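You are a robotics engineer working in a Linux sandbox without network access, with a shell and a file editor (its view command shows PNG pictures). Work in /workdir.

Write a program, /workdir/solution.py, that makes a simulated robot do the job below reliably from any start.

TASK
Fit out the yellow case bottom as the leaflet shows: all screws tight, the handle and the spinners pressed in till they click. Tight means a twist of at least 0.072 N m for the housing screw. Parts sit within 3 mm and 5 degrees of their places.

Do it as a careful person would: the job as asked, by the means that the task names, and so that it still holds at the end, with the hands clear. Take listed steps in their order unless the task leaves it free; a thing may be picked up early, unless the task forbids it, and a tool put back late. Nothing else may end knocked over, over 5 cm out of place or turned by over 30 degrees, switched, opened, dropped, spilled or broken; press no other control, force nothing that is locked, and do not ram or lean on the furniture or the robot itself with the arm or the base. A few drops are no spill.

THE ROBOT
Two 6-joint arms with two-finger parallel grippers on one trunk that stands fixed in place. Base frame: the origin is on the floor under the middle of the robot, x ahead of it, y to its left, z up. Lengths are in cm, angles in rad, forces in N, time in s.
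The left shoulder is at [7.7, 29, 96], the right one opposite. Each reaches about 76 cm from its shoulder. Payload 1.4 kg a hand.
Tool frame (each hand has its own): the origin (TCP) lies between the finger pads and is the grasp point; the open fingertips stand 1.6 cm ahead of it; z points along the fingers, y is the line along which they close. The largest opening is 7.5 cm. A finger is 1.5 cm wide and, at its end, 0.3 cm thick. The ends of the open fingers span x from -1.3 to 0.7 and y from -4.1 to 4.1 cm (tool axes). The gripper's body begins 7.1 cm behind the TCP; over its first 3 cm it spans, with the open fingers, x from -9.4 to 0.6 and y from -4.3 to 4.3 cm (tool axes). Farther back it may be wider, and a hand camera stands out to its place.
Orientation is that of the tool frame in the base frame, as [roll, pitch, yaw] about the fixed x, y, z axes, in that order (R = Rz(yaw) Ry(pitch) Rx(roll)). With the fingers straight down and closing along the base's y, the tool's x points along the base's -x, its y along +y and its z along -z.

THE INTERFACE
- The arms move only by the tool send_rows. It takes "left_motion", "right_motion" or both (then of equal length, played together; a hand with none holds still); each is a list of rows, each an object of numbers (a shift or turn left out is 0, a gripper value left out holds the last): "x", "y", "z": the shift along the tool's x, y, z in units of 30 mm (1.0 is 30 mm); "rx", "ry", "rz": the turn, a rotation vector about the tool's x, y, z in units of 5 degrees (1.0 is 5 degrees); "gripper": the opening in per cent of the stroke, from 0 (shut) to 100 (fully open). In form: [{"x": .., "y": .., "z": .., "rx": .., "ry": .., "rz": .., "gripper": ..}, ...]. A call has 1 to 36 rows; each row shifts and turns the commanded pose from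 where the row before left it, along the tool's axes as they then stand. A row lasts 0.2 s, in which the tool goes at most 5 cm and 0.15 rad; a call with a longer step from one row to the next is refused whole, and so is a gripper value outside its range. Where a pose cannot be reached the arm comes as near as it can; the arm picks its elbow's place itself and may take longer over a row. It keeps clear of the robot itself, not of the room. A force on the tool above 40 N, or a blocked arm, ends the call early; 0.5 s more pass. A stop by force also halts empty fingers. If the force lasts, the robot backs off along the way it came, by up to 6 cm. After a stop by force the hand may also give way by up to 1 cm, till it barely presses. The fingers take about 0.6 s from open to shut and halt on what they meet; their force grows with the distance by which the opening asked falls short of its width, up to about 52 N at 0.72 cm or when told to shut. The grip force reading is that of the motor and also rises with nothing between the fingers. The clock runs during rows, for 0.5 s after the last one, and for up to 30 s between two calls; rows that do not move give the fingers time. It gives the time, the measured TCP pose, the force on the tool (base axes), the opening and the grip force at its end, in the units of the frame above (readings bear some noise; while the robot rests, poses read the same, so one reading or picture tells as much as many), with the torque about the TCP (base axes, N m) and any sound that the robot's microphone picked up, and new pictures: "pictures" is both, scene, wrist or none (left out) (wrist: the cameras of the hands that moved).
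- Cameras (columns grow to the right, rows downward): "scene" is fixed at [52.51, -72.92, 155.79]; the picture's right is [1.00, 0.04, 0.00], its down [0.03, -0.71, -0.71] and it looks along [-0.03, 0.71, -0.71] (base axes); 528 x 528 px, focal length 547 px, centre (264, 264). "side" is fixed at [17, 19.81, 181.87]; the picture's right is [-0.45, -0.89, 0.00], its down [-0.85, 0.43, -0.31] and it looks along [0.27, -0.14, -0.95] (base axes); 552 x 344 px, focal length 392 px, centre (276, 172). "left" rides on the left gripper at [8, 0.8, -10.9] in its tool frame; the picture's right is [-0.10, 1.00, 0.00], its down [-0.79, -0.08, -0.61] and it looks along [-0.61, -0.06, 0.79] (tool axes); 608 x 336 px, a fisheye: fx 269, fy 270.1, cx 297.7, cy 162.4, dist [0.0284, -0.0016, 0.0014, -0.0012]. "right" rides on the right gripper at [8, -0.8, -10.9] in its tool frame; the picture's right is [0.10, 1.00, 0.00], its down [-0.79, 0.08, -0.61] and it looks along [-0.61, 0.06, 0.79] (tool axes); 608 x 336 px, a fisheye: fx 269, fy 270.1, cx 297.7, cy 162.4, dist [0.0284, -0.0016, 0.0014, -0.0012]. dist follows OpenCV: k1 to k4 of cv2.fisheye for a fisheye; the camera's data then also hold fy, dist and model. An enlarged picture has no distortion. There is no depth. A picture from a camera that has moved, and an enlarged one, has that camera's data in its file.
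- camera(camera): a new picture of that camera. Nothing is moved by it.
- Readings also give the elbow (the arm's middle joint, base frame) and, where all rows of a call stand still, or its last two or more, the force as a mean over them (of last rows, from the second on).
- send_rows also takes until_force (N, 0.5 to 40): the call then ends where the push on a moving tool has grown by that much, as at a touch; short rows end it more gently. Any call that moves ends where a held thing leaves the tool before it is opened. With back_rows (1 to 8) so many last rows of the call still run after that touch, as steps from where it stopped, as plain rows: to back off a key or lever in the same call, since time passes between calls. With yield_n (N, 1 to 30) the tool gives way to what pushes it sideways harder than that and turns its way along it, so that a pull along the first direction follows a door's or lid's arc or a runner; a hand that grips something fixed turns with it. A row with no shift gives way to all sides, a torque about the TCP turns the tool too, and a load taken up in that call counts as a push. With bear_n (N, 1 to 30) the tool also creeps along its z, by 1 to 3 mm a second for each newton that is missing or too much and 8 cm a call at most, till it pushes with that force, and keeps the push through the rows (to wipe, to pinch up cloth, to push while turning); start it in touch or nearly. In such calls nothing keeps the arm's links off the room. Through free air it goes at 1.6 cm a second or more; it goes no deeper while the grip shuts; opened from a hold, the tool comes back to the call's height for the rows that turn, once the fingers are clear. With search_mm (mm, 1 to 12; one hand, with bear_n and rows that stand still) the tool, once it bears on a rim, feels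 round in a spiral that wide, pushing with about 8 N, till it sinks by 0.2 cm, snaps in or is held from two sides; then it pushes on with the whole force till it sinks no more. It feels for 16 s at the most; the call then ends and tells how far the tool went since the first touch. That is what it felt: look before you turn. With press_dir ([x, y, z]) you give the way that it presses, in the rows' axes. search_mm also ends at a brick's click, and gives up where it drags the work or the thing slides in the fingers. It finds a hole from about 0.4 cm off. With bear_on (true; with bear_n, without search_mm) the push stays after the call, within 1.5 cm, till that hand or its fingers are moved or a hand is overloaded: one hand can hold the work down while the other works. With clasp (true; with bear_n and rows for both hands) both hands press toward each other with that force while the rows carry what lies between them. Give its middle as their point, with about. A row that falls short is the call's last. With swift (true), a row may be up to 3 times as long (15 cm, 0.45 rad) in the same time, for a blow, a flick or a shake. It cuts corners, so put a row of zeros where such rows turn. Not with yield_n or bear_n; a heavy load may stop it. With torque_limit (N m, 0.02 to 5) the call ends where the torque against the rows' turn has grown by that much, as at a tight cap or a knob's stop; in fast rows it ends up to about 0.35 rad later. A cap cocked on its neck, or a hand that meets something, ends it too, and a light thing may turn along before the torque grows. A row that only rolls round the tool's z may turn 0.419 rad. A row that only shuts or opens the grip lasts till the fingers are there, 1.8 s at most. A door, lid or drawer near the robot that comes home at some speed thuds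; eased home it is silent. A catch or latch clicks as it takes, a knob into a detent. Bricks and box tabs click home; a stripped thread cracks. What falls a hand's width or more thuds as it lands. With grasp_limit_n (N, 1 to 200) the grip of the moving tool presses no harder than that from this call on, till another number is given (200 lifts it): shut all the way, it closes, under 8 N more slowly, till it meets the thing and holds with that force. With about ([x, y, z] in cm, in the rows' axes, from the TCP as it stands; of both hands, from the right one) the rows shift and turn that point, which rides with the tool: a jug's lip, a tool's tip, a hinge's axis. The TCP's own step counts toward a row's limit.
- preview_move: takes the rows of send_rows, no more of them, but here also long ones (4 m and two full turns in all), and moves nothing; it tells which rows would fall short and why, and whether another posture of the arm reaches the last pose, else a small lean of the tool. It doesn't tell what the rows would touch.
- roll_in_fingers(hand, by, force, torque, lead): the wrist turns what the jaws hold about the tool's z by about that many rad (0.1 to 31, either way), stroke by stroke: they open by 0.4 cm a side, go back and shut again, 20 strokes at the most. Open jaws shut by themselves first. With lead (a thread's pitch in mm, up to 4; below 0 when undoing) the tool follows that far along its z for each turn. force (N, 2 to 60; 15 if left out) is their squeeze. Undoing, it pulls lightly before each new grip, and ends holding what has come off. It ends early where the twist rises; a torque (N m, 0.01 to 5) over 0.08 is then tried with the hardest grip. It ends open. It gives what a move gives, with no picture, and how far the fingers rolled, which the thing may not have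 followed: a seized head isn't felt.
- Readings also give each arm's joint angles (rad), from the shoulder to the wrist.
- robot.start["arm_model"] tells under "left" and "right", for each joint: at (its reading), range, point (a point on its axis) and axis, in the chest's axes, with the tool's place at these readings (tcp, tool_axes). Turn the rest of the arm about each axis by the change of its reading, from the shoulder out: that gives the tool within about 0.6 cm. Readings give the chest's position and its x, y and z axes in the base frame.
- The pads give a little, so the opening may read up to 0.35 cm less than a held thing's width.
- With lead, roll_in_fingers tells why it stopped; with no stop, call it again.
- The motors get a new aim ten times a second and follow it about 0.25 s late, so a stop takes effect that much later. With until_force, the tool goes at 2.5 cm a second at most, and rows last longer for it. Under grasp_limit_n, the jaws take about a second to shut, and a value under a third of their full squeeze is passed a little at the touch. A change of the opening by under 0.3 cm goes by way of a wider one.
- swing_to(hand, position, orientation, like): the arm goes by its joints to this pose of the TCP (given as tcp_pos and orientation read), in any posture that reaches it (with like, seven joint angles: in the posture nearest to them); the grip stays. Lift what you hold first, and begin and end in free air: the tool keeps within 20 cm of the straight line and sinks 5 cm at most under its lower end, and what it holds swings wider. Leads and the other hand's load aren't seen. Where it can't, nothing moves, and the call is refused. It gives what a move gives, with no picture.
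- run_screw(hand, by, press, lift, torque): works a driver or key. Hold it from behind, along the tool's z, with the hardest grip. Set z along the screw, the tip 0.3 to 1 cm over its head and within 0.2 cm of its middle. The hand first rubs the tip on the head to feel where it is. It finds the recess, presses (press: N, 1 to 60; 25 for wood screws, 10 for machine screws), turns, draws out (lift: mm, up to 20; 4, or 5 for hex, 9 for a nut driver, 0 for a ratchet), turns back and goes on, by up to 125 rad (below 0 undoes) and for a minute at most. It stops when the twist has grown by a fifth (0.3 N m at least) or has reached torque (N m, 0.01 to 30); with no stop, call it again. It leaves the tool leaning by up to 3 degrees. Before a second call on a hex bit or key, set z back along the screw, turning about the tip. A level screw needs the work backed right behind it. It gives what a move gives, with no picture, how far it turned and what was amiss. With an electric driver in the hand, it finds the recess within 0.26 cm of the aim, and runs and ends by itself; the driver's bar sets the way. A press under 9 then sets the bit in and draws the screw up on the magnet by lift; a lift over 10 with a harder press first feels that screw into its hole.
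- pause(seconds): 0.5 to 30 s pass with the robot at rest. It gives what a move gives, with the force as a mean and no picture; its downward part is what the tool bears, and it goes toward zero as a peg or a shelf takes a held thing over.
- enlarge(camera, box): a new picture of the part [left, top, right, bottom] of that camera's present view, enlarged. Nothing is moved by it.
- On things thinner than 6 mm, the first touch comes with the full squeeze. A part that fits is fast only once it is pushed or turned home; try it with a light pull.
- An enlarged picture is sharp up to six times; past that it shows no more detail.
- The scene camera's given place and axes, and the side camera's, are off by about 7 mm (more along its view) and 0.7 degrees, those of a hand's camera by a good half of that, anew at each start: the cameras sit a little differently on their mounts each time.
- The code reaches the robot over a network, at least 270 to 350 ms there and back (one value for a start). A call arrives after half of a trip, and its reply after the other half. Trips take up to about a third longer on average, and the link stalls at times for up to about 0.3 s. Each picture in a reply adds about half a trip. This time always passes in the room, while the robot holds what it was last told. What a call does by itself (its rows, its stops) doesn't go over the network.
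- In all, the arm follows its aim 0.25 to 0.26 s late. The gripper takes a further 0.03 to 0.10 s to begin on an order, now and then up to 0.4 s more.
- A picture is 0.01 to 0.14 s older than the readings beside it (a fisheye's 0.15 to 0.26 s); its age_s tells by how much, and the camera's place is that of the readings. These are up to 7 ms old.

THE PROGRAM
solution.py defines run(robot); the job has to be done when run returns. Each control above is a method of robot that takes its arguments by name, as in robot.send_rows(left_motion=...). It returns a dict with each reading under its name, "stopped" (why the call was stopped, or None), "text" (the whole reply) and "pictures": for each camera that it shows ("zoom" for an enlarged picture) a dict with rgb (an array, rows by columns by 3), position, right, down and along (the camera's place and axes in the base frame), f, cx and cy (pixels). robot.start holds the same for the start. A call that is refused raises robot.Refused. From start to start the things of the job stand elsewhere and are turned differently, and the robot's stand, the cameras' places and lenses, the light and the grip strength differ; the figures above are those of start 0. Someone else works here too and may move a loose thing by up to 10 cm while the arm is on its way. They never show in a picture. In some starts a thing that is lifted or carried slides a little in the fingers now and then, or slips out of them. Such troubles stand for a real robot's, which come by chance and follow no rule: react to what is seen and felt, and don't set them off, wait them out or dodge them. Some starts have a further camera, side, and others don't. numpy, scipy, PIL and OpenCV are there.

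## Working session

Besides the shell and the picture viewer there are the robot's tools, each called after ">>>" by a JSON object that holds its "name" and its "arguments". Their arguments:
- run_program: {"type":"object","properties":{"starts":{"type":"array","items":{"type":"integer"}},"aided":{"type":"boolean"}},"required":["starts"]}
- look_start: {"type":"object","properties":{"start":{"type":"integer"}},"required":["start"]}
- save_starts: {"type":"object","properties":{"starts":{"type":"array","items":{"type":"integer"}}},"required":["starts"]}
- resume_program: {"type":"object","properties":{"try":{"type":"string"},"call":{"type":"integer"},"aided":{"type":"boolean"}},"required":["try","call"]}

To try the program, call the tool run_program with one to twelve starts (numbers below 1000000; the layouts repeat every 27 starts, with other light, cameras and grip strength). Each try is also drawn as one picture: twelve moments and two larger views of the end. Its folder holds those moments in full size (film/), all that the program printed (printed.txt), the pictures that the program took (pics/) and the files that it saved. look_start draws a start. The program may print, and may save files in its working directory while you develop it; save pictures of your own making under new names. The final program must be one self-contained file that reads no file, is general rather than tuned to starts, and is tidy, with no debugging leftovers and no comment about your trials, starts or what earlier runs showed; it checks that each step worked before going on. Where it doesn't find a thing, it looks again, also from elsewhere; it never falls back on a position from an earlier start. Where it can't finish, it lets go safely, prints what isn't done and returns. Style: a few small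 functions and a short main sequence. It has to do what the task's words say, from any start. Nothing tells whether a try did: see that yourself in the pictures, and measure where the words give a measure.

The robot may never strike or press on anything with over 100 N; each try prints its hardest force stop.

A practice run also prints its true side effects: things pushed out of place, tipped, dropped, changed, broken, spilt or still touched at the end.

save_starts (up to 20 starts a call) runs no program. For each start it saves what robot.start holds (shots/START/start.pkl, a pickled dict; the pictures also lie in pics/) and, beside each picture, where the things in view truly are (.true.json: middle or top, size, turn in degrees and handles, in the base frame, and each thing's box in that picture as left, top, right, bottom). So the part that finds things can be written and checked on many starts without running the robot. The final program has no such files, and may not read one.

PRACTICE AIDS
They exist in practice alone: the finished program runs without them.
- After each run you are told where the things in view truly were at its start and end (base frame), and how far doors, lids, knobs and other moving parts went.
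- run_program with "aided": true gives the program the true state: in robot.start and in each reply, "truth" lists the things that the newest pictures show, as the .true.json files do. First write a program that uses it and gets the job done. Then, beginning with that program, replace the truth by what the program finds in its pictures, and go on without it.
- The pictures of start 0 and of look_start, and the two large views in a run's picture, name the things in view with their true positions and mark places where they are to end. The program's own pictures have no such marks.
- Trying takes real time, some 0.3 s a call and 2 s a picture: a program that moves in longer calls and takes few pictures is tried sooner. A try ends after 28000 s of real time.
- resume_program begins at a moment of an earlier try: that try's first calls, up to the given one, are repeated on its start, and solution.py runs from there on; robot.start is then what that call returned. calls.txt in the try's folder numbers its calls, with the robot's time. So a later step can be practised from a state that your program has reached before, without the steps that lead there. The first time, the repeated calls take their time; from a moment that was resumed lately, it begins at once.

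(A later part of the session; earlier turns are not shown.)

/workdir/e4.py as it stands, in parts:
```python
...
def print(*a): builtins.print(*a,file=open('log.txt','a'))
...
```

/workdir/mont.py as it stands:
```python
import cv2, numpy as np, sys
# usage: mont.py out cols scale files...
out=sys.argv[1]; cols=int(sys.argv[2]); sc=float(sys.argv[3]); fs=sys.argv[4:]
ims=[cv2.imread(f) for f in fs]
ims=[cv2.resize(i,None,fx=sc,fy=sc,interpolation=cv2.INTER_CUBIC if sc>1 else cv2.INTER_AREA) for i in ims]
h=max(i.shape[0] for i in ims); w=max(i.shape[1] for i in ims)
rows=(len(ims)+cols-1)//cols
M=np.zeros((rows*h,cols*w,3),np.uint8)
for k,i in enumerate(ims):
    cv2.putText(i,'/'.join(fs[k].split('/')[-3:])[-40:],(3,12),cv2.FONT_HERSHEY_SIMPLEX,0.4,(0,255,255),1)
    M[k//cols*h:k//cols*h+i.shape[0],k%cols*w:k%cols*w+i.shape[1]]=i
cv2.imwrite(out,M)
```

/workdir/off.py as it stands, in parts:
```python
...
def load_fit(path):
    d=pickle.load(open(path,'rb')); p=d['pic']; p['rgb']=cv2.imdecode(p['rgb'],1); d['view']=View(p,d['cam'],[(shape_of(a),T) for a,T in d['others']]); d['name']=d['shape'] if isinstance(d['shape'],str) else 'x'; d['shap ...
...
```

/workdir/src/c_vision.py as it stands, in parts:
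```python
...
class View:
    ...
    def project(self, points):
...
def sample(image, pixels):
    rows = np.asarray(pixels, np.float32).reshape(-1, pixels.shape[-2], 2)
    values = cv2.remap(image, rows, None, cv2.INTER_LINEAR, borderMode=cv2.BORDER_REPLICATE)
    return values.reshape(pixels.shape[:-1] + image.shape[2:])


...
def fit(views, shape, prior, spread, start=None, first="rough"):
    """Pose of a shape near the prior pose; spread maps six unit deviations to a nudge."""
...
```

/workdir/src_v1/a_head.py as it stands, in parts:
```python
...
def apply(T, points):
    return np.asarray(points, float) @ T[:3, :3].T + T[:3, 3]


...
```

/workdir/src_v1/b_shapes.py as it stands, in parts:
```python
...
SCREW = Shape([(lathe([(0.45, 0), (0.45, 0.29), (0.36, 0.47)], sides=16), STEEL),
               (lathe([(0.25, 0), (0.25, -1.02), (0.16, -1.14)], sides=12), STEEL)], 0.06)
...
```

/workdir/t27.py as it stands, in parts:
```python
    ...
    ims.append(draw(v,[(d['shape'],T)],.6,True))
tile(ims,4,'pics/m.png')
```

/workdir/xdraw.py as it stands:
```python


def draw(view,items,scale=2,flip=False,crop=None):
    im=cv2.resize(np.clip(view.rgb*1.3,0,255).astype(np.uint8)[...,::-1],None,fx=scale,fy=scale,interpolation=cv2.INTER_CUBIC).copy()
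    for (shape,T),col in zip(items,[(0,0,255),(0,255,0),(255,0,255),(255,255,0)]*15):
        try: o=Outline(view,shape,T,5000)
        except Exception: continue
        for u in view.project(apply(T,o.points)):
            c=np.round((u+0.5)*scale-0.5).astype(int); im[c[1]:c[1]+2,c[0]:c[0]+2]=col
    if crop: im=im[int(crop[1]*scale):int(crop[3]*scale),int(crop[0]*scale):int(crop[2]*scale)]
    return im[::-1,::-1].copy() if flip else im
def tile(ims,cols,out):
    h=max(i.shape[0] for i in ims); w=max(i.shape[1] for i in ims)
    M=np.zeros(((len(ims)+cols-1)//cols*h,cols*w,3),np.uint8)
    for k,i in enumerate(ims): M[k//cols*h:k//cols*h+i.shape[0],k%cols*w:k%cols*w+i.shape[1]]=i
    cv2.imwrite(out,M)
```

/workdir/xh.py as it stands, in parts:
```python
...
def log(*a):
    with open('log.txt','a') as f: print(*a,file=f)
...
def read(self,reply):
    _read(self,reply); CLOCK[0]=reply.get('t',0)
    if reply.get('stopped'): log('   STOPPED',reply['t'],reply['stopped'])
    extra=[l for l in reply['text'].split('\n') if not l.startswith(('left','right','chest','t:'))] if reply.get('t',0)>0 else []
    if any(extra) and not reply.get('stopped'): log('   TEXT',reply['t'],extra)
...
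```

```bash
cd /workdir && grep -n "t1851" runs/033_start9/log.txt | head -2; n=$(grep -n "t1851" runs/033_start9/log.txt | head -1 | cut -d: -f1); sed -n "$((n-32)),$((n+8))p" runs/033_start9/log.txt | grep -v "stops so far" | cut -c1-220; ls runs/033_start9 | grep -v -E "^(fit|put|ck_)" | head; grep -n -E "^ ?7(1[5-9]|2[0-9])" runs/033_start9/calls.txt | cut -c1-200
```

```text
1107:    turn t1851 [  1.85  -1.5    0.54  -5.44  -7.53 117.4 ] lag [444. 528. 196.  94. 980. -18.] dq [0.16 0.35 0.   0.   0.71 0.  ] F [-7.3  5.1 17.1] M [-0.17, -0.03, 0.0] w 0.81 q2 0.35
    turn t1820 [ 0.14  0.38 -0.41  0.25 -0.06  0.08] lag [  6.   1. -19.  14.  -4.   5.] dq [-0.    0.46 -0.92  0.84 -0.07 -1.07] F [-3.6  1.2  2.5] M [0.03, -0.03, 0.05] w 0.76 q2 0.61
  stroke 2 rise 0.47 twist 1.51 True
    back t1827 miss [-0.09  0.12  0.05] bias [-0.03  0.15  0.  ] F [ 0.4 -0.4  0.6] q2 1.03
   fit194 CASE t=1827 m=0.70 d [-0.17 -0.16 -0.14  0.06  0.07 -0.1 ] sd [0.02 0.02 0.02] 0.3s
   fit195 HOUSING t=1827 m=0.81 d [ 0.04 -0.02 -0.06 -0.38  0.24  0.51] sd [0.02 0.01 0.01] 0.2s
   fit196 SCREW t=1827 m=0.66 d [-0.02  0.04 -0.1   0.01 -0.06 -0.02] sd [0.04 0.01 0.03] 0.2s
  screw gap 0.37 hole in tool [0.65 0.01 1.8 ] creep [-0.34 -0.35 -0.33]
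    turn t1834 [ 0.23  0.4  -0.31  0.3  -0.47  0.48] lag [  6.  11. -33.  27.  -9.  -2.] dq [-0.01  0.42 -0.83  0.8  -0.07 -1.07] F [-4.1  0.7  2.2] M [-0.06, -0.05, 0.02] w 0.79 q2 0.67
  stroke 3 rise 0.37 twist 2.78 True
    back t1836 miss [-0.55 -0.37  0.17] bias [-0.25 -0.    0.  ] F [ 0.7 -0.6  1.8] q2 0.67
    lift [  0.44   0.2   -1.15   3.71  -6.78 -35.88] F [-2.7 -0.8  8.2] w 1.4
   fit197 CASE t=1841 m=0.84 d [ 0.54  0.35 -0.16  0.39  0.08 -0.2 ] sd [0.02 0.01 0.03] 0.2s
   fit198 HOUSING t=1841 m=0.78 d [ 0.02  0.01 -0.05 -0.26 -0.32 -0.12] sd [0.01 0.01 0.01] 0.2s
   fit199 SCREW t=1841 m=0.60 d [ 0.02 -0.01  0.01 -0.02  0.05 -0.03] sd [0.03 0.02 0.03] 0.6s
  screw gap 0.38 hole in tool [ 0.12 -0.15  1.61] creep [ 0.24  0.04 -0.43]
    glide [   0.17    0.31   -1.13   11.55   -0.12 -155.11] q2 0.58 F [-3.7  0.3  6.9]
    glide [   0.18    0.28   -1.11   11.73    0.09 -155.26] q2 0.58 F [-2.1 -0.5  6.4]
    glide [   0.17    0.25   -1.15   11.94    0.66 -155.41] q2 0.56 F [-4.   1.4  5.3]
    glide [   0.16    0.23   -1.15   12.46    1.09 -155.56] q2 0.57 F [-3.9  0.8  6.9]
    turn t1851 [  1.85  -1.5    0.54  -5.44  -7.53 117.4 ] lag [444. 528. 196.  94. 980. -18.] dq [0.16 0.35 0.   0.   0.71 0.  ] F [-7.3  5.1 17.1] M [-0.17, -0.03, 0.0] w 0.81 q2 0.35
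  stroke 4 rise 0.38 twist 27.74 True
    back t1862 miss [ -4.78 -24.66  -2.8 ] bias [-0.4 -0.4  0. ] F [-4.7  6.9  6.8] q2 1.72
    lift [ -0.99   4.5   -4.58 -29.93 -14.1   13.11] F [-2.4 -1.7 22.3] w 1.26
   fit200 CASE t=1866 m=0.00 d [-0. -0.  0.  0. -0. -0.] sd [0.5  0.49 0.3 ] 0.6s
calls.txt
film
film.png
log.txt
lost78.jpg
lost78.pkl
pics
printed.txt
solution.py
715:715 1848.3 s send_rows
716:716 1850.1 s send_rows
717:717 1851.4 s send_rows
718:718 1859.8 s send_rows
719:719 1861.6 s send_rows
720:720 1865.0 s send_rows
721:721 1866.2 s send_rows
722:722 1866.6 s enlarge
723:723 1867.8 s camera
724:724 1869.6 s send_rows
725:725 1874.6 s send_rows
726:726 1876.1 s swing_to
727:727 1877.5 s send_rows
728:728 1880.6 s send_rows
729:729 1881.0 s enlarge
```

```bash
cd /workdir && n=$(grep -n "t1484" runs/033_start4/log.txt | head -1 | cut -d: -f1); sed -n "$((n-22)),$((n+6))p" runs/033_start4/log.txt | grep -v "stops so far" | cut -c1-220; tail -32 runs/033_start4/calls.txt | head -20 | cut -c1-200
```

```text
    turn t1435 [ 0.11  0.2  -0.16  1.38  0.28  0.9 ] lag [ -3. -12.  17.  -9. -22. -20.] dq [-0.01  0.22 -0.41  0.58 -0.03 -1.08] F [-2.6  0.1  5.3] M [0.01, 0.06, 0.04] w 0.78 q2 1.21
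  stroke 13 rise 0.06 twist -0.60 True
    back t1441 miss [0.01 0.05 0.27] bias [-0.17  0.37  0.  ] F [-0.6 -0.5  3.9] q2 1.50
    turn t1447 [ 0.12  0.11 -0.15  1.38  0.28  0.73] lag [ -5. -14.  21. -11. -22. -19.] dq [-0.01  0.22 -0.41  0.59 -0.03 -1.08] F [-3.1  0.   4.1] M [0.03, -0.02, 0.0] w 0.78 q2 1.21
  stroke 14 rise 0.06 twist -0.77 True
    back t1453 miss [-0.11  0.15  0.26] bias [-0.21  0.4   0.  ] F [-0.2  0.5  4.9] q2 1.49
   fit170 CASE t=1453 m=0.65 d [ 0.02 -0.05 -0.03 -0.01  0.03  0.06] sd [0.02 0.02 0.02] 0.3s
   fit171 HOUSING t=1453 m=0.78 d [ 0.11  0.08 -0.05 -0.61 -0.07 -0.17] sd [0.02 0.01 0.01] 0.2s
   fit172 SCREW t=1453 m=0.61 d [-0.   -0.04 -0.07  0.03 -0.07  0.01] sd [0.04 0.01 0.03] 0.2s
  screw gap -0.01 hole in tool [0.43 0.08 1.54] creep [ 0.01 -0.51 -0.29]
    turn t1465 [ 0.11  0.25 -0.22  1.61  0.22  0.96] lag [ -4. -12.  15.  -7. -26. -22.] dq [-0.01  0.22 -0.41  0.59 -0.03 -1.08] F [-3.5 -1.2  7.9] M [0.11, -0.02, 0.03] w 0.79 q2 1.21
  stroke 15 rise -0.01 twist -0.50 True
    back t1467 miss [-0.44 -0.31  0.16] bias [-0.39  0.27  0.  ] F [0.6 0.5 0.2] q2 1.22
    lift [ -0.3   -0.15  -1.31   2.03  -6.14 -28.87] F [-5.3 -0.2 12.1] w 1.37
   fit173 CASE t=1472 m=0.93 d [ 0.36  0.41 -0.29  0.3  -0.06 -0.1 ] sd [0.02 0.01 0.02] 0.2s
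   fit174 HOUSING t=1472 m=0.66 d [ 0.03  0.06 -0.03 -0.23 -0.23 -0.11] sd [0.01 0.01 0.01] 0.2s
   fit175 SCREW t=1472 m=0.60 d [ 0.02 -0.02  0.07 -0.02  0.04  0.01] sd [0.03 0.03 0.03] 0.1s
  screw gap 0.06 hole in tool [ 0.89 -0.07  1.38] creep [ 0.29 -0.12 -0.47]
    glide [  -0.39   -0.16   -1.16    8.99   -0.08 -147.68] q2 1.24 F [-4.9 -1.5 10.6]
    glide [  -0.35   -0.19   -1.1     8.52    1.08 -147.91] q2 1.21 F [-2.9 -0.8  9.6]
    glide [  -0.35   -0.19   -1.11    8.45    1.21 -147.95] q2 1.21 F [-2.  -0.6  9.6]
    glide [  -0.36   -0.22   -1.12    8.99    1.98 -148.34] q2 1.21 F [-3.5 -1.2 10.6]
    turn t1484 [  3.88  -3.11  -0.14   1.9  -22.42 118.02] lag [ 380.  300. -265.  283.  522. -145.] dq [ 0.21  0.66 -0.52  0.    0.48  0.  ] F [-9.8  1.8 12.2] M [0.49, 0.49, 0.29] w 0.0 q2 0.81
  stroke 16 rise 0.06 twist 36.10 False
   STOPPED 1485.7 stopped in row 5 (left hand): the force on the tool passed its limit at 40 N (the readings are from after the stop); the commanded pose is now the measured one
GAVE UP tighten stopped in row 5 (left hand): the force on the tool passed its limit at 40 N (the readings are from after the stop); the commanded pose is now the measured one
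   TRUTH case bottom [58.8, 3.5, 76.6] -95.0 0 [74.0, 79.2]
   TRUTH housing screw [53.4, 13.4, 79.0] -116.0 0 [78.2, 79.8]
plan screw [ 40.9  -31.54  75.34] -> [63.14 -2.96 79.64] goal right tilt 42.0 headings 20.986975915443878 10.268894747419434 cost 2.65
576 1471.6 s send_rows
577 1472.0 s enlarge
578 1472.9 s enlarge
579 1474.3 s send_rows
580 1475.6 s send_rows
581 1476.6 s send_rows
582 1477.9 s send_rows
583 1479.0 s send_rows
584 1480.0 s send_rows
585 1481.8 s send_rows
586 1483.9 s send_rows
587 1485.7 s send_rows
588 1486.0 s camera
589 1488.4 s send_rows
590 1494.3 s send_rows
591 1495.3 s swing_to
592 1496.8 s send_rows
593 1500.0 s send_rows
594 1500.3 s enlarge
595 1501.2 s enlarge
```

```bash
cd /workdir && sed -n '560,577p' runs/033_start4/calls.txt; echo; sed -n '700,713p' runs/033_start9/calls.txt; grep -h TEXT runs/033_start*/log.txt | sed -E 's/TEXT [0-9.]+//' | sed -E 's/[0-9]+/N/g' | sort | uniq -c | sort -rn | head; grep -h -B1 -A1 "back t" runs/033_start*/log.txt | awk '/turn t/{t=substr($2,2)} /back t/{print}' | wc -l; python3 - <<'E'
import re,glob
for f in sorted(glob.glob('/workdir/runs/033_start*/log.txt')):
    t=None; d=[]
    for l in open(f):
        m=re.match(r'\s+turn t(\d+)',l)
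        if m: t=int(m[1])
        m=re.match(r'\s+back t(\d+) miss (\[.*?\])',l)
        if m: d.append((int(m[1])-t,t,m[2]))
    print(f[-16:],len(d),[x for x in d if x[0]<=2][:8])
E
```

```text
560 1415.2 s send_rows
561 1415.5 s enlarge
562 1416.5 s enlarge
563 1422.9 s send_rows
564 1429.4 s send_rows
565 1434.8 s send_rows
566 1441.3 s send_rows
567 1447.0 s send_rows
568 1453.4 s send_rows
569 1453.8 s enlarge
570 1454.9 s enlarge
571 1463.9 s send_rows
572 1464.9 s send_rows
573 1466.6 s send_rows
574 1469.2 s send_rows
575 1470.5 s send_rows
576 1471.6 s send_rows
577 1472.0 s enlarge

700 1814.8 s send_rows
701 1820.5 s send_rows
702 1826.6 s send_rows
703 1827.0 s enlarge
704 1828.2 s enlarge
705 1834.3 s send_rows
706 1835.9 s send_rows
707 1839.0 s send_rows
708 1840.2 s send_rows
709 1841.4 s send_rows
710 1841.8 s enlarge
711 1842.9 s enlarge
712 1845.0 s send_rows
713 1846.1 s send_rows
    785     ['stops so far: N, the hardest at N N']
    232     ['stops so far: N']
      4     ['heard: snap', 'stops so far: N, the hardest at N N']
      1     ['heard: snap']
412
3_start0/log.txt 118 []
_start13/log.txt 64 []
3_start2/log.txt 0 []
3_start4/log.txt 70 [(2, 1465, '[-0.44 -0.31  0.16]')]
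3_start7/log.txt 105 []
3_start9/log.txt 55 [(2, 1834, '[-0.55 -0.37  0.17]')]
```

```bash
cd /workdir && for s in 0 13; do n=$(grep -n "STOPPED.*row 8 " runs/033_start$s/log.txt | head -1 | cut -d: -f1); sed -n "$((n-22)),$((n+8))p" runs/033_start$s/log.txt | grep -v "stops so far" | cut -c1-170; echo; done; grep -h -A1 "closed" runs/033_start*/log.txt | grep closed | awk '$2<1.2' | cut -c1-100; grep -h STOPPED runs/013_start0/log.txt
```

```text
    lower: left 0.46 -> 0.02 F [-3.4  1.3 -0.5]
   STOPPED 1804.9 stopped in row 30 (left hand): the held thing left the tool; the commanded pose is now the measured one
  stroke 23 rise -0.10 twist -0.35 False
    lift [-0.26  0.02 -0.22 -0.06  0.61 -0.11] F [1.2 0.6 0.6] w 1.39
   fit205 CASE t=1813 m=0.12 d [-1.19 -1.4  -0.62 -0.08  0.04 -1.94] sd [0.07 0.03 0.05] 1.2s
GAVE UP tighten the case isn't where it was
   TRUTH case bottom [50.0, 4.2, 76.6] -119.0 0 [74.0, 79.2]
   TRUTH housing screw [49.1, 15.4, 78.9] 157.0 0 [78.1, 79.7]
plan screw [ 38.23 -30.28  75.33] -> [59.44 -5.32 79.88] goal right tilt 33.0 headings 6.8458270766487415 25.432876012588476 cost 1.96
CHECKPOINT screw668 call 668 t 1812.8
   fit206 x t=1826 m=0.85 d [-0.08  0.19 -0.26  0.01 -0.49  0.19] sd [0.02 0.01 0.02] 0.2s
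   fit207 SCREW t=1826 m=0.45 d [ 0.04 -0.09  0.05  0.01  0.03  0.02] sd [0.08 0.02 0.06] 0.5s
    glide [ 0.1   0.05 -0.    0.11  0.06 -0.22] q2 2.54 F [ 0.4 -0.4 -0.5]
   fit208 x t=1831 m=0.87 d [ 0.02 -0.03  0.08 -0.06  0.09 -0.09] sd [0.02 0.01 0.01] 0.2s
   fit209 SCREW t=1831 m=0.47 d [ 0.04 -0.1   0.05 -0.12 -0.03  0.13] sd [0.09 0.02 0.05] 0.5s
    glide [-0.13  0.1  -0.03 -0.15  0.12  0.12] q2 2.53 F [0.  0.3 0.3]
    glide [ 0.04  0.12 -0.01  0.11 -0.08 -0.01] q2 2.53 F [-0.3  0.   0.3]
    glide [-0.15 -0.01 -0.12 -0.01  0.19 -0.02] q2 2.53 F [-0.5  0.  -0.1]
    lower: left 0.78 -> 0.12 F [ 0.8 -0.4  0.7]
    lower: left 0.12 -> -0.03 F [-0.4 -0.1 -0.4]
   at part [-0.08 -0.07 -0.03  0.04  1.75 -0.01]
   closed 0.78 [-0.09 -0.06  0.    0.04  1.69 -0.07] 36.1
   STOPPED 1850.4 stopped in row 8 (right hand): the held thing left the tool; the commanded pose is now the measured one
TROUBLE stopped in row 8 (right hand): the held thing left the tool; the commanded pose is now the measured one
CHECKPOINT trouble686 call 686 t 1850.4
FIND screw [ 38.63 -30.22  78.27]
   TRUTH case bottom [50.0, 4.2, 76.6] -119.0 0 [74.0, 79.2]
   TRUTH housing screw [60.0, 9.4, 78.9] 41.0 0 [78.1, 79.7]
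   TRUTH housing screw [38.6, -30.8, 75.5] -155.0 78 [74.8, 76.3]
   TRUTH housing screw [39.0, -34.0, 75.2] -73.0 0 [74.4, 76.0]
   TRUTH housing screw [49.1, 15.4, 78.9] 157.0 0 [78.1, 79.7]

    turn t848 [ 0.02  0.29 -0.11  0.58  0.91  0.8 ] lag [  2. -14.  31. -36. -11.  -7.] dq [-0.14 -0.08  0.17 -0.19 -0.71 -0.9 ] F [ 1.8 -1.5  7.6] M [-0.04, 0.03, 0.05] 
  stroke 45 rise 0.03 twist 0.69 True
    back t852 miss [-0.23  0.01  0.03] bias [-0.4   0.16  0.  ] F [-2.7  2.1  0.2] q2 0.64
    turn t856 [-0.03  0.38 -0.17  0.65  1.07  0.79] lag [  3. -14.  29. -38. -10.  -5.] dq [-0.14 -0.08  0.18 -0.21 -0.72 -0.89] F [0.4 0.2 7.8] M [0.07, 0.01, 0.07] w 0.
  stroke 46 rise 0.03 twist 0.68 True
    back t860 miss [-0.24  0.06 -0.12] bias [-0.4   0.18  0.  ] F [0.1 0.1 0.3] q2 0.66
    turn t864 [-0.03  0.41 -0.18  0.84  1.1   0.75] lag [  3. -15.  32. -40. -12.  -3.] dq [-0.14 -0.07  0.16 -0.18 -0.72 -0.89] F [ 2.2 -1.6  6.5] M [-0.03, -0.04, -0.02
  stroke 47 rise 0.03 twist 0.65 True
    lift [ 0.48 -0.17  0.31 -0.04 -0.28  0.06] F [-2.5  0.7  0.1] w 1.34
   TRUTH case bottom [56.0, 1.1, 76.6] -94.0 0 [74.0, 79.2]
   TRUTH housing screw [62.8, 10.1, 79.0] -130.0 0 [78.2, 79.8]
plan screw [ 39.24 -24.18  75.83] -> [50.59 11.99 79.92] goal right tilt 36.0 headings 4.889256228252874 48.29872609785711 cost 2.19
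CHECKPOINT screw368 call 368 t 867.6
   fit112 x t=880 m=0.88 d [ 0.1   0.23 -0.16 -0.19 -0.37  0.24] sd [0.02 0.01 0.02] 0.2s
   fit113 SCREW t=880 m=0.49 d [ 0.02 -0.04  0.04 -0.04 -0.04  0.04] sd [0.08 0.02 0.06] 0.5s
    glide [-0.19  0.04  0.01  0.01  0.26  0.12] q2 2.56 F [-0.2 -0.7  0.6]
   fit114 x t=886 m=0.86 d [ 0.06 -0.08 -0.03 -0.07  0.13 -0.17] sd [0.02 0.01 0.01] 0.2s
   fit115 SCREW t=886 m=0.40 d [ 0.03 -0.05  0.03  0.07 -0.04  0.1 ] sd [0.09 0.01 0.05] 0.5s
    glide [-0.08  0.01 -0.15 -0.1   0.12  0.19] q2 2.53 F [ 0.3 -0.6 -0.1]
    lower: left 0.75 -> -0.00 F [-1.3 -0.1  1.3]
   at part [ 0.05  0.08 -0.   -0.34  1.41  0.24]
   closed 0.79 [ 0.01  0.13 -0.01 -0.39  1.46  0.32] 38.3
   STOPPED 898.3 stopped in row 8 (right hand): the held thing left the tool; the commanded pose is now the measured one
TROUBLE stopped in row 8 (right hand): the held thing left the tool; the commanded pose is now the measured one
CHECKPOINT trouble383 call 383 t 898.3
FIND screw [ 39.73 -23.95  78.16]
   TRUTH case bottom [56.0, 1.1, 76.6] -94.0 0 [74.0, 79.2]
   TRUTH housing screw [62.8, 10.1, 79.0] -130.0 0 [78.2, 79.8]
   TRUTH housing screw [43.1, -24.8, 74.3] -100.0 78 [73.6, 75.1]
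   TRUTH housing screw [37.6, -28.9, 75.2] -98.0 0 [74.4, 76.0]
   TRUTH housing screw [37.1, -32.9, 75.2] -98.0 0 [74.4, 76.0]

   closed 0.77 [ 0.01  0.02 -0.28  0.86  0.22  0.03] 34.5
   closed 0.78 [ 0.03 -0.1   0.01  0.46  1.25  0.05] 32.8
   closed 0.78 [-0.09 -0.06  0.    0.04  1.69 -0.07] 36.1
   closed 0.78 [-0.17  0.01 -0.06  0.04  2.22  0.1 ] 39.0
   closed 0.8 [ 0.21 -0.13  0.23  0.73  0.23  0.15] 33.9
   closed 0.79 [ 0.01  0.13 -0.01 -0.39  1.46  0.32] 38.3
   closed 0.77 [ 0.1  -0.14  0.07  0.1   1.24  0.2 ] 36.6
   closed 0.76 [ 0.09 -0.11  0.02  0.08  1.58 -0.2 ] 37.4
   closed 0.79 [ 0.01 -0.1   0.17  0.56  0.42  0.19] 42.7
   closed 0.8 [0.14 0.13 0.06 0.35 1.4  0.3 ] 30.5
   closed 0.79 [ 0.05 -0.01  0.05  0.31  1.35 -0.08] 42.5
   closed 0.78 [-0.14 -0.13  0.03  0.92  1.05 -0.2 ] 29.4
   closed 0.76 [ 0.14 -0.14  0.08  0.33  1.35  0.09] 32.8
   closed 0.76 [ 0.18  0.12  0.15 -0.02  1.23  0.21] 39.5
   closed 0.71 [ 0.31 -0.05  0.16  0.53  0.55  0.38] 44.4
   closed 0.0 [-1.04  0.06  0.15  0.82  6.33  0.35] 0.0
   closed 0.74 [-0.36  0.04  0.    0.2   3.47 -0.22] 40.8
   closed 0.78 [-0.09 -0.05  0.13  0.33  1.7  -0.2 ] 28.7
   STOPPED 126.5 stopped in row 15 (left hand): the held thing left the tool; the commanded pose is now the measured one
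```

```bash
cd /workdir && cat off.py dev.py | head -80; grep -E "SCREW t=" runs/033_start0/log.txt | sed -n '5,60p' | awk '{print $1,$3,$4}' | tr '\n' ' '
```

```text
# offline replay helpers
exec(open('/workdir/dev.py').read())
def log(*a): print(*a)
SHAPES={k:v for k,v in globals().items() if isinstance(v,Shape)}
SHAPES.update(F0=FINGERS[0],F1=FINGERS[1])
def shape_of(x): return SHAPES[x] if isinstance(x,str) else Shape(*x)
def load_fit(path):
    d=pickle.load(open(path,'rb')); p=d['pic']; p['rgb']=cv2.imdecode(p['rgb'],1); d['view']=View(p,d['cam'],[(shape_of(a),T) for a,T in d['others']]); d['name']=d['shape'] if isinstance(d['shape'],str) else 'x'; d['shape']=shape_of(d['shape']); return d
class R0: pass
def load_ck(path):
    d=pickle.load(open(path,'rb')); r=R0(); r.start=d['start']
    for p in r.start['pictures'].values(): p['rgb']=np.zeros(p['shape'],np.uint8)
    r.start['text']=''; b=Bench(r); b.table=d['table']
    for name,sh,T,base,rest in d['things']: b.add(name,SHAPES[sh],T).__dict__.update(rest)
    for t,row in zip(b.things,d['things']): t.base=None if row[3] is None else b.things[row[3]]
    for a,(dd,h) in zip(b.arms,d['arms']): a.__dict__.update(dd); a.held=None if h is None else b.things[h]
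    return b
DD=np.array([1,1,1,57.3,57.3,57.3])
import pickle,json,glob,sys,time
exec(''.join(open(f).read() for f in sorted(glob.glob('/workdir/src/*.py'))))
np.set_printoptions(precision=3,suppress=True,linewidth=200)
def loadpic(path):
    p=json.load(open(path[:-4]+'.json')); p['rgb']=cv2.imread(path)[...,::-1].copy(); return p
def campose(p):
    T=np.eye(4); T[:3,:3]=Rotation.from_matrix(np.array([p['right'],p['down'],p['along']]).T).as_matrix(); T[:3,3]=p['position']; return T
exec(open('/workdir/xdraw.py').read())
def truth(s):
    th={}
    for f in glob.glob(f'/workdir/shots/{s}/pics/*.true.json'):
        for o in json.load(open(f))['things']: th[(o['name'],tuple(o['centre']))]=o
    return list(th.values())
fit060 t=458 m=0.36 fit061 t=458 m=0.36 fit064 t=486 m=0.47 fit067 t=514 m=0.47 fit070 t=542 m=0.55 fit073 t=580 m=0.61 fit076 t=602 m=0.63 fit079 t=624 m=0.49 fit082 t=646 m=0.58 fit085 t=669 m=0.63 fit088 t=692 m=0.61 fit091 t=714 m=0.66 fit094 t=736 m=0.59 fit097 t=759 m=0.63 fit100 t=780 m=0.54 fit103 t=803 m=0.56 fit106 t=825 m=0.58 fit109 t=848 m=0.58 fit112 t=870 m=0.57 fit115 t=897 m=0.68 fit118 t=923 m=0.67 fit121 t=949 m=0.79 fit124 t=974 m=0.79 fit127 t=1000 m=0.76 fit130 t=1026 m=0.82 fit133 t=1052 m=0.70 fit136 t=1078 m=0.78 fit139 t=1104 m=0.73 fit142 t=1131 m=0.73 fit145 t=1156 m=0.81 fit148 t=1182 m=0.78 fit151 t=1208 m=0.76 fit154 t=1235 m=0.79 fit157 t=1261 m=0.65 fit160 t=1287 m=0.76 fit163 t=1313 m=0.73 fit165 t=1353 m=0.53 fit167 t=1358 m=0.52 fit168 t=1372 m=0.61 fit171 t=1379 m=0.56 fit174 t=1385 m=0.61 fit177 t=1412 m=0.66 fit180 t=1459 m=0.66 fit183 t=1508 m=0.65 fit186 t=1544 m=0.46 fit189 t=1581 m=0.45 fit192 t=1618 m=0.44 fit195 t=1655 m=0.40 fit198 t=1704 m=0.49 fit201 t=1752 m=0.51 fit204 t=1789 m=0.80 fit207 t=1826 m=0.45 fit209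 t=1831 m=0.47 fit211 t=1888 m=0.59 fit213 t=1894 m=0.53 fit214 t=1906 m=0.45 
```

```bash
cd /workdir && cat > t37.py <<'E'
exec(open('/workdir/off.py').read())
import re
def head_view(d,n=96,r=0.6):
    v,T=d['view'],d['res'][0]; g=np.linspace(-r,r,n); P=np.stack(np.meshgrid(g,g,indexing='ij'),-1); P=np.dstack([-P,np.zeros((n,n))])+apply(T,(0,0,0.47))
    return sample(v.rgb,v.project(P))
tiles=[]
for run,lo,hi in (('033_start0',73,163),('033_start0',180,204),('033_start7',0,999)):
    ids=[int(m[1]) for l0,l in zip(open(f'runs/{run}/log.txt'),open(f'runs/{run}/log.txt').readlines()[1:]) if 'screw gap' in l and (m:=re.search(r'fit(\d+) SCREW',l0)) and lo<=int(m[1])<=hi]
    for i in ids[:32]:
        d=load_fit(f'runs/{run}/fit{i:03d}.pkl'); im=head_view(d); im=(255*(np.clip(im,0,255)/255)**0.7).astype(np.uint8)[...,::-1].copy()
        cv2.putText(im,str(i),(1,10),0,0.35,(0,255,255)); tiles.append(im)
    while len(tiles)%12: tiles.append(0*tiles[0])
cv2.imwrite('pics/m.png',np.vstack([np.hstack(tiles[k:k+12]) for k in range(0,len(tiles),12)]))
E
python3 t37.py
```

```text
(no output)
```

View /workdir/pics/m.png

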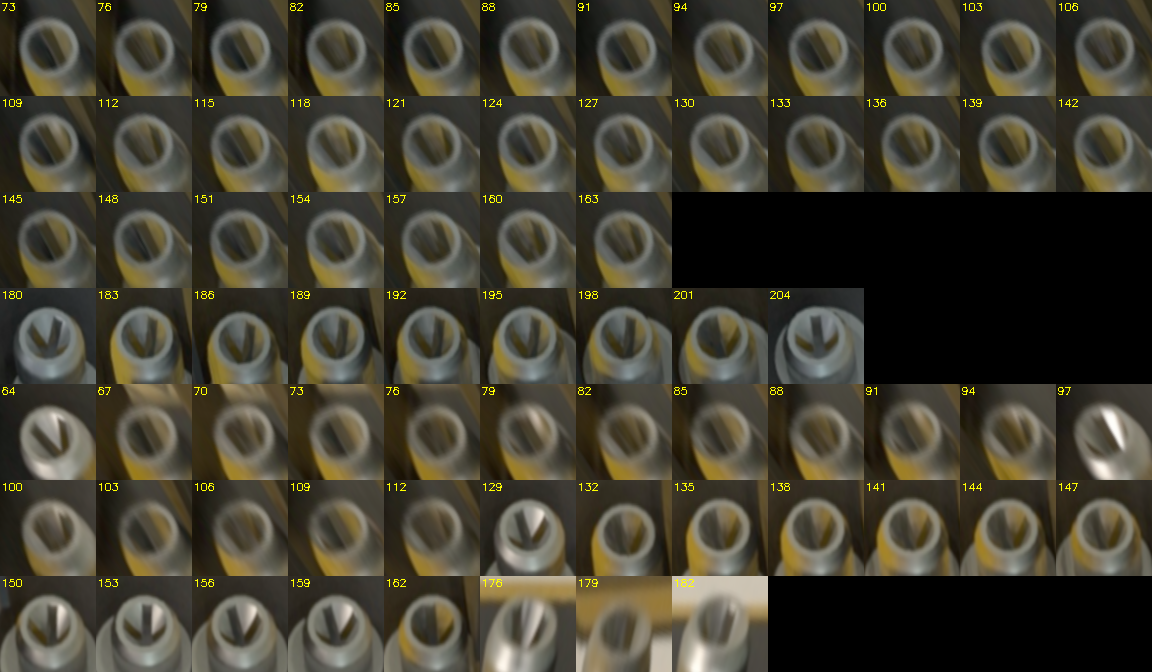

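```bash
cd /workdir && tail -22 runs/033_start2/log.txt | head -12 | cut -c1-150; n=$(grep -n "SEATED screw over seat 0.28" runs/033_start13/log.txt | cut -d: -f1); sed -n "$((n-32)),$((n+14))p" runs/033_start13/log.txt | grep -v "stops so far" | cut -c1-150
```

```text
    raise Astray(root)
<run_path>.Astray: the case isn't where it was

CRASH Traceback (most recent call last):
  File "solution.py", line 1448, in run
    H=[([h for h in bench.named('housing') if h.fitted and np.allclose(h.local[:3,3],POCKETS[k][:3,3])]+[None])[0] or attempt(bench,'housing',Spot(cas
                                                                                                                      ~~~~~~~^^^^^^^^^^^^^^^^^^^^^^^^^
  File "solution.py", line 1437, in attempt
    try: return install(bench,name,goal)
                ~~~~~~~^^^^^^^^^^^^^^^^^
  File "solution.py", line 1309, in install
    part = hop(bench, name, goal)
   fit151 SCREW t=1300 m=0.49 d [ 0.04 -0.06  0.02  0.21  0.06  0.12] sd [0.08 0.04 0.05] 0.5s
    glide [-0.   -0.02 -0.1   0.02  0.11 -0.01] q2 2.52 F [-0.8 -0.5 -0.4]
    lower: left 0.80 -> 0.01 F [-1.  -0.5  1. ]
   at part [ 0.09 -0.12  0.01  0.08  1.58 -0.2 ]
   closed 0.76 [ 0.09 -0.11  0.02  0.08  1.58 -0.2 ] 37.4
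    lift [ 0.21  0.09  0.27 -0.03 -0.39  0.16] F [-0.1 -0.1  0.3] w 0.78
   fit152 SCREW t=1312 m=0.60 d [-0.03  0.01 -0.14 -0.9   2.02 -0.67] sd [0.06 0.03 0.03] 0.6s
    held screw change [-0.03  0.01 -0.14 -0.89  2.01 -0.67] w 0.78
   fit153 CASE t=1318 m=0.62 d [ 0.04  0.17  0.    0.08 -0.08  0.01] sd [0.05 0.01 0.05] 0.8s
   fit154 HOUSING t=1318 m=0.90 d [ 0.09  0.   -0.04  0.14  0.42 -0.  ] sd [0.02 0.01 0.01] 0.2s
   fit155 SCREW t=1318 m=0.66 d [ 0.07  0.02 -0.02 -1.17  2.62  0.04] sd [0.07 0.02 0.03] 0.1s
    held screw change [ 0.07  0.02 -0.02 -1.17  2.61  0.04] w 0.78
    glide [-0.1   0.08  0.03 -0.09 -0.04 -0.03] q2 1.08 F [-1.  -1.4 -0.4]
   fit156 CASE t=1324 m=0.75 d [-0.02 -0.03  0.02 -0.12  0.03  0.01] sd [0.04 0.01 0.04] 0.1s
   fit157 HOUSING t=1324 m=0.89 d [ 0.11 -0.01 -0.03  0.22  0.16 -0.1 ] sd [0.02 0.01 0.01] 0.2s
   fit158 SCREW t=1324 m=0.56 d [ 0.03 -0.01 -0.01 -0.22  0.29 -0.26] sd [0.07 0.02 0.03] 0.8s
    held screw change [ 0.03 -0.01 -0.01 -0.22  0.29 -0.26] w 0.78
    glide [-0.3   0.05 -0.27 -0.16  0.6   0.12] q2 1.09 F [-1.5 -0.7 -0.5]
    glide [-0.04  0.09  0.13  0.08 -0.28  0.02] q2 1.09 F [-1.6  0.4 -1.5]
    glide [-0.02  0.05 -0.25 -0.2   0.25  0.16] q2 1.08 F [ 1.   0.3 -0.2]
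    glide [-0.12 -0.06 -0.11 -0.04  0.33  0.19] q2 1.09 F [-0.8 -0.5 -0.3]
    lower: left 1.19 -> 0.56 F [-0.5  0.   0.3]
    lower: left 0.56 -> 0.25 F [1.2 1.3 1.1]
    lower: left 0.25 -> 0.18 F [-1.1 -0.1  1.7]
    lower: left 0.18 -> 0.17 F [-1.6 -0.6  1.6]
   entered? [-0.09 -0.04  0.24 -0.35  1.09  0.23] depth 0.47
   entered? [-0.09 -0.04  0.24 -0.35  1.09  0.23] depth 0.47
    bear (0, 0, -3) [-0.08 -0.04  0.16 -0.06  0.5   0.08] F [0.2 0.7 5. ] w 0.78
   press 3 N: over seat 0.21 clicks 0
    bear (0, 0, -6) [-0.16 -0.06  0.12 -0.03  0.33  0.08] F [0.4 0.  7.8] w 0.78
   press 6 N: over seat 0.13 clicks 0
    bear (0, 0, -1) [ 0.04  0.14  0.15  0.15 -0.32  0.07] F [1.6 0.2 0.4] w 0.78
  SEATED screw over seat 0.28 clicks 0
    lift [-0.   -0.01 -0.01  0.05  0.01 -0.08] F [-2.9 -1.8 -0.9] w 1.7
   TRUTH case bottom [55.9, 0.9, 76.6] -93.0 0 [74.0, 79.2]
   TRUTH housing screw [62.1, -9.0, 79.6] -98.0 68 [78.7, 80.4]
CHECKPOINT tighten543 call 543 t 1353.3
tighten right tilt 42.00000000000001 [  5. -25.]
   fit159 CASE t=1356 m=0.74 d [-0.13  0.05  0.1  -0.07  0.16  0.01] sd [0.08 0.02 0.07] 0.1s
   fit160 HOUSING t=1356 m=0.84 d [ 0.18 -0.01 -0.06  0.25  0.1  -0.28] sd [0.02 0.01 0.01] 0.2s
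   fit161 SCREW t=1356 m=0.20 d [-0.01 -0.01 -0.32  0.01 -0.    0.01] sd [0.04 0.01 0.02] 0.6s
  screw gap 0.67 hole in tool [2.8  0.26 3.63] creep [-0.04  0.05  0.04]
    glide [ 0.06  0.13  0.07  0.02 -0.11 -0.18] q2 1.12 F [ 0.5 -0.4  1.1]
    glide [-0.08 -0.1  -0.21 -0.21  0.09  0.18] q2 1.13 F [-0.3 -0.4 -0.8]
    lower: left 0.89 -> 0.66 F [-0.8 -1.8  1.1]
    lower: left 0.66 -> 0.14 F [0.8 0.8 1.1]
    lower: left 0.14 -> 0.01 F [0.8 0.2 0.5]
```

```bash
cd /workdir && grep -E "fit0(2[0-9]|1[89])" runs/033_start2/log.txt | cut -c1-120; ls runs/033_start2/fit* | tail -4; ls runs/033_start13/put* | head -20 | tr '\n' ' '; n=$(grep -n "STOPPED 4622" runs/033_start13/log.txt | cut -d: -f1); sed -n "$((n-22)),$((n+1))p" runs/033_start13/log.txt | grep -v "stops so far" | cut -c1-150; python3 mont.py pics/m.png 3 0.8 $(ls runs/033_start2/fit*.jpg | tail -1) runs/033_start13/fit157.jpg runs/033_start13/fit158.jpg runs/033_start13/put54*_screw.jpg runs/033_start13/put*_bush.jpg runs/033_start7/lost*.jpg 2>&1 | tail -1
```

```text
   fit018 CASE t=144 m=0.87 d [ 0.04 -0.06  0.08  0.11 -0.21 -0.08] sd [0.04 0.01 0.04] 0.1s
   fit019 HOUSING t=144 m=0.84 d [-0.01  0.01 -0.01  0.07 -0.02 -0.1 ] sd [0.02 0.01 0.01] 0.3s
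   fit020 CASE t=149 m=0.82 d [ 0.05  0.1  -0.05  0.02 -0.03  0.04] sd [0.04 0.01 0.03] 0.1s
   fit021 HOUSING t=149 m=0.76 d [ 0.02 -0.03  0.02 -0.12 -0.09 -0.08] sd [0.02 0.01 0.01] 0.2s
   fit022 HOUSING t=182 m=0.83 d [ 0.02  0.26 -0.1   0.6   0.04  0.65] sd [0.01 0.02 0.02] 0.2s
   fit023 HOUSING t=187 m=0.85 d [ 0.01 -0.03 -0.    0.08  0.02 -0.15] sd [0.01 0.02 0.02] 0.2s
   fit024 HOUSING t=200 m=0.66 d [-0.02  0.01 -0.02  0.07  0.08  0.38] sd [0.01 0.02 0.01] 0.2s
   fit025 CASE t=203 m=0.00 d [0. 0. 0. 0. 0. 0.] sd [0.5 0.5 0.3] 0.1s
runs/033_start2/fit024.jpg
runs/033_start2/fit024.pkl
runs/033_start2/fit025.jpg
runs/033_start2/fit025.pkl
runs/033_start13/put100_housing.jpg runs/033_start13/put100_housing.pkl runs/033_start13/put123_housing.jpg runs/033_start13/put123_housing.pkl runs/033_start13/put168_housing.jpg runs/033_start13/put168_housing.pkl runs/033_start13/put197_housing.jpg runs/033_start13/put197_housing.pkl runs/033_start13/put2107_handle.jpg runs/033_start13/put2107_handle.pkl runs/033_start13/put2138_bush.jpg runs/033_start13/put2138_bush.pkl runs/033_start13/put232_screw.jpg runs/033_start13/put232_screw.pkl runs/033_start13/put428_screw.jpg runs/033_start13/put428_screw.pkl runs/033_start13/put541_screw.jpg runs/033_start13/put541_screw.pkl runs/033_start13/put71_housing.jpg runs/033_start13/put71_housing.pkl     bear (0, 0, -2.5) [-0.26  0.07 -0.54  0.32  0.88  0.19] F [-1.4  0.5 -0.5] w 2.38
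   entered? [-0.29  0.02  0.31  0.51  1.71 -0.01] depth 0.9
    bear (0, 0, -3) [-0.14  0.08 -0.18  0.23  0.75 -0.01] F [-0.1  0.6  4.2] w 2.38
   press 3 N: over seat -0.07 clicks 0
    bear (0, 0, -3) [-0.14  0.13  0.17  0.14  0.46 -0.04] F [-1.  -0.4  3.7] w 2.38
   press 3 N: over seat -0.10 clicks 0
    bear (0, 0, -1) [ 0.02 -0.02  0.12  0.06  0.1  -0.  ] F [1.2 0.  0.8] w 2.38
  SEATED bush over seat 0.02 clicks 0
    lift [ 0.01 -0.01  0.01 -0.   -0.    0.  ] F [ 0.5 -0.8  0.3] w 4.04
   TRUTH case bottom [56.2, 0.9, 76.6] -93.0 0 [74.0, 79.2]
   TRUTH swivel bush [63.1, 13.8, 80.6] -71.0 0 [79.8, 81.4]
    glide [ 0.04 -0.07  0.    0.17 -0.   -0.19] q2 1.41 F [-0.3  0.7 -0.9]
    lower: left 1.50 -> 0.65 F [-1.5  0.1  1. ]
    lower: left 0.65 -> 0.62 F [-2.   0.1  1.7]
    lower: left 0.62 -> 0.59 F [-2.8  1.3  2.5]
    lower: left 0.59 -> 0.58 F [-0.7 -0.7  2.3]
    bear (0, 0, -3) [ 0.01 -0.1   0.17 -0.11  0.03 -0.2 ] F [-0.4  0.2  3.1] w 1.58
   press 3 N: over seat -0.05 clicks 0
    bear (0, 0, -7) [-0.14 -0.05  0.07 -0.05 -0.01  0.  ] F [0.2 0.  7. ] w 1.58
   press 7 N: over seat -0.18 clicks 0
    bear (0, 0, -11) [-0.21 -0.04 -0.03  0.08  0.51  0.06] F [ 0.5  0.  10.5] w 1.58
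   press 11 N: over seat -0.41 clicks 0
   STOPPED 4622.7 stopped in row 5 (left hand): the arm was blocked (hand on something outside); the commanded pose is now the measured one
TROUBLE stopped in row 5 (left hand): the arm was blocked (hand on something outside); the commanded pose is now the measured one
```

View /workdir/pics/m.png

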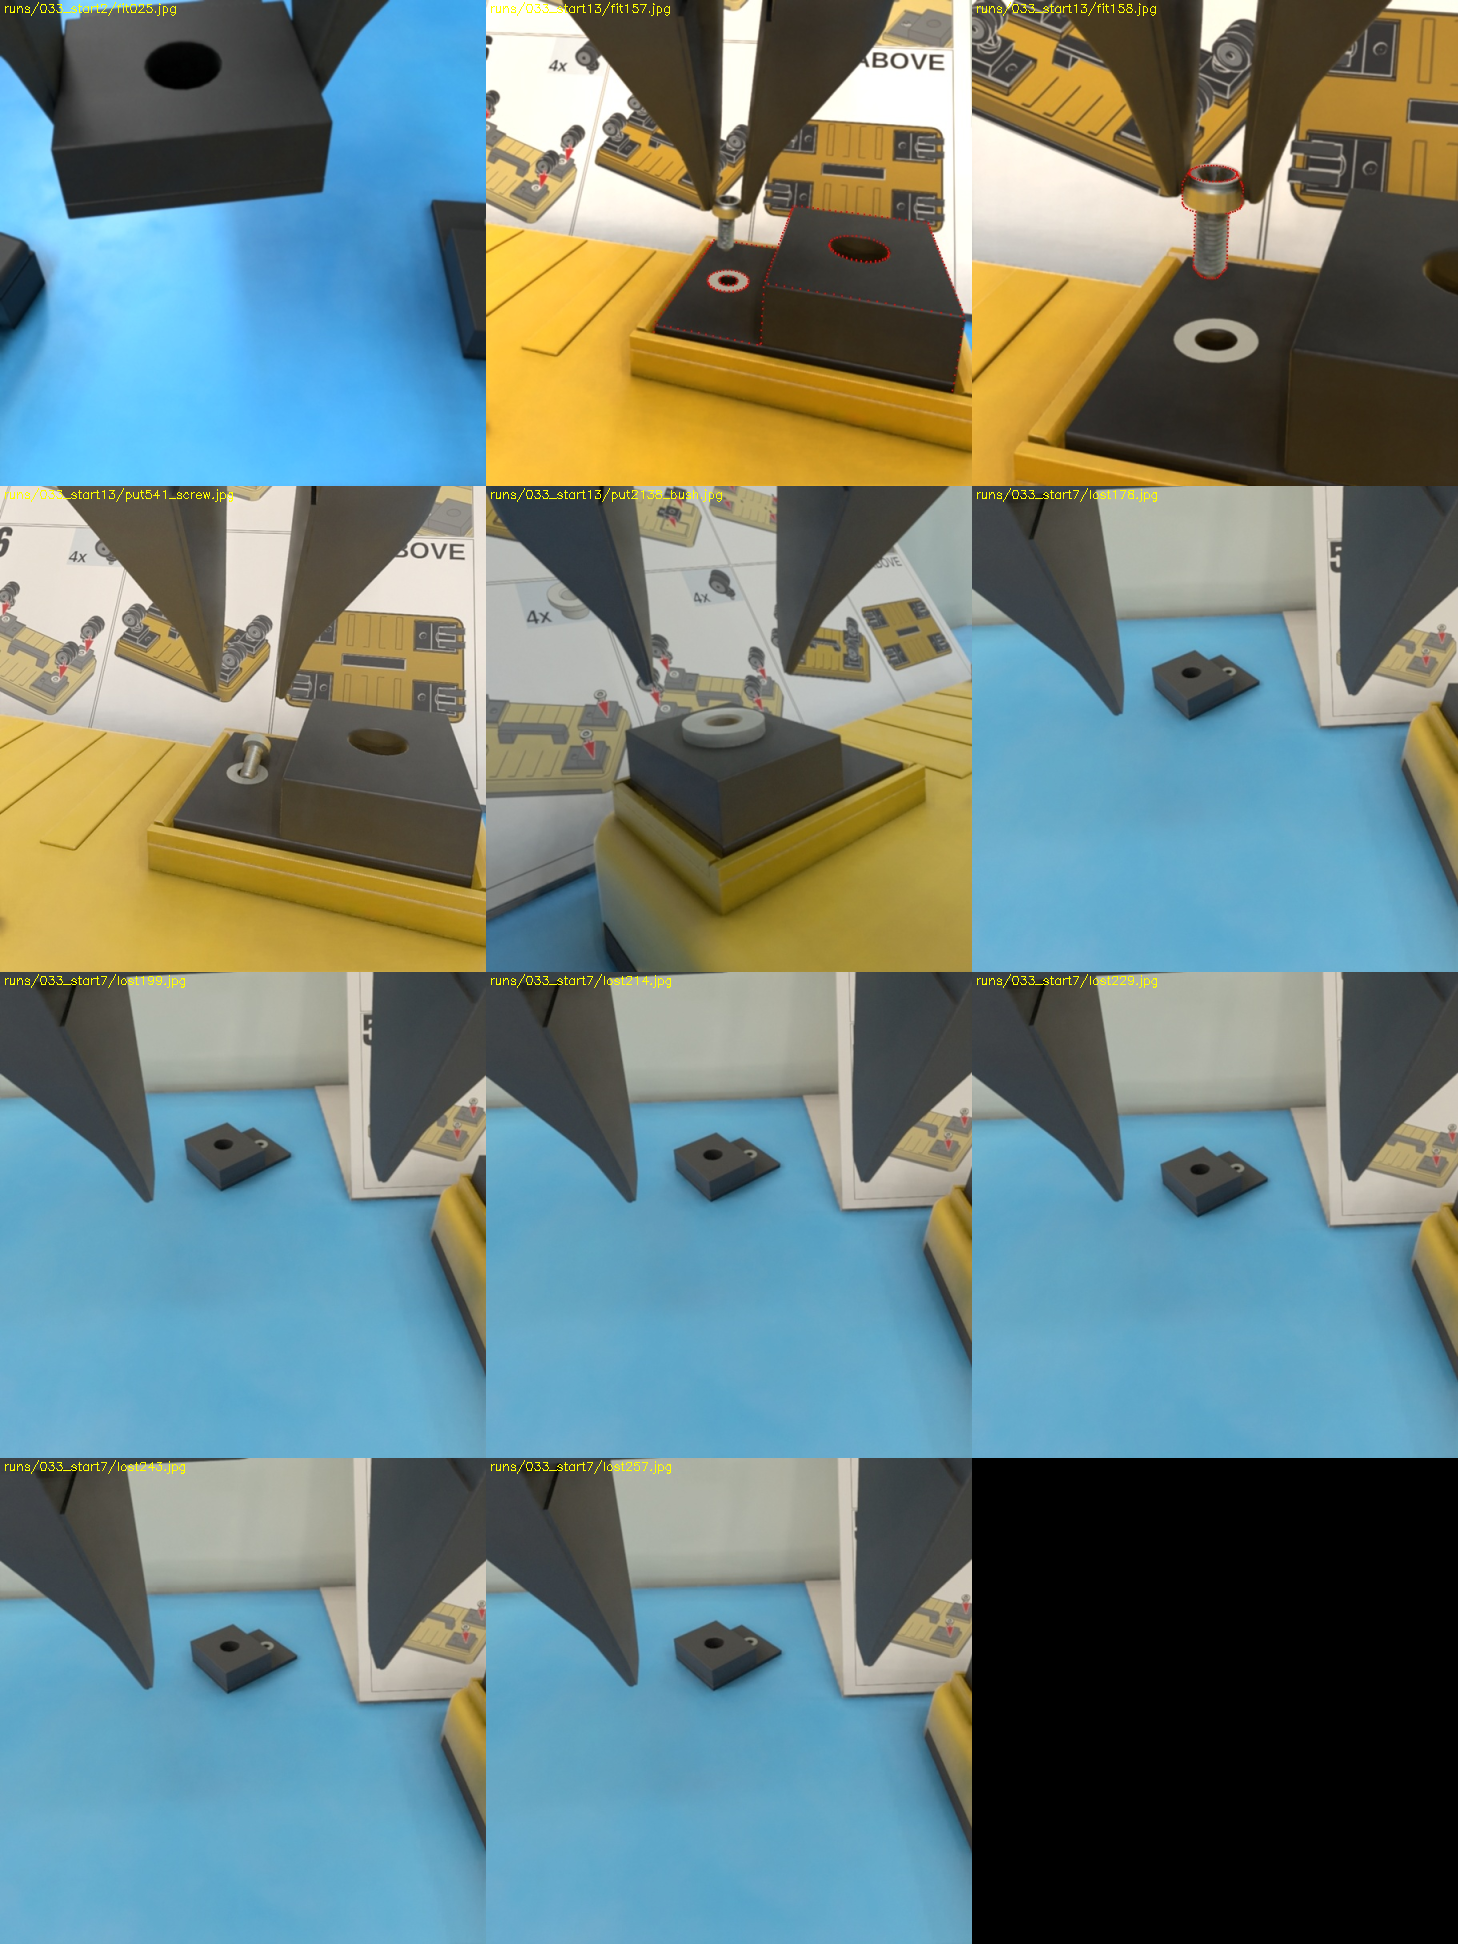

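```bash
cd /workdir && tail -8 runs/033_start2/calls.txt; cat > solution.py <<'E'
def run(robot):
    print({k:v for k,v in robot.start.items() if k not in ('pictures','truth','arm_model','text')}); print(robot.start['text'][:900])
E
```

```text
81 192.8 s send_rows
82 194.3 s send_rows
83 195.7 s send_rows
84 197.5 s send_rows
85 200.1 s send_rows
86 200.4 s enlarge
87 203.4 s send_rows
88 203.8 s enlarge
```

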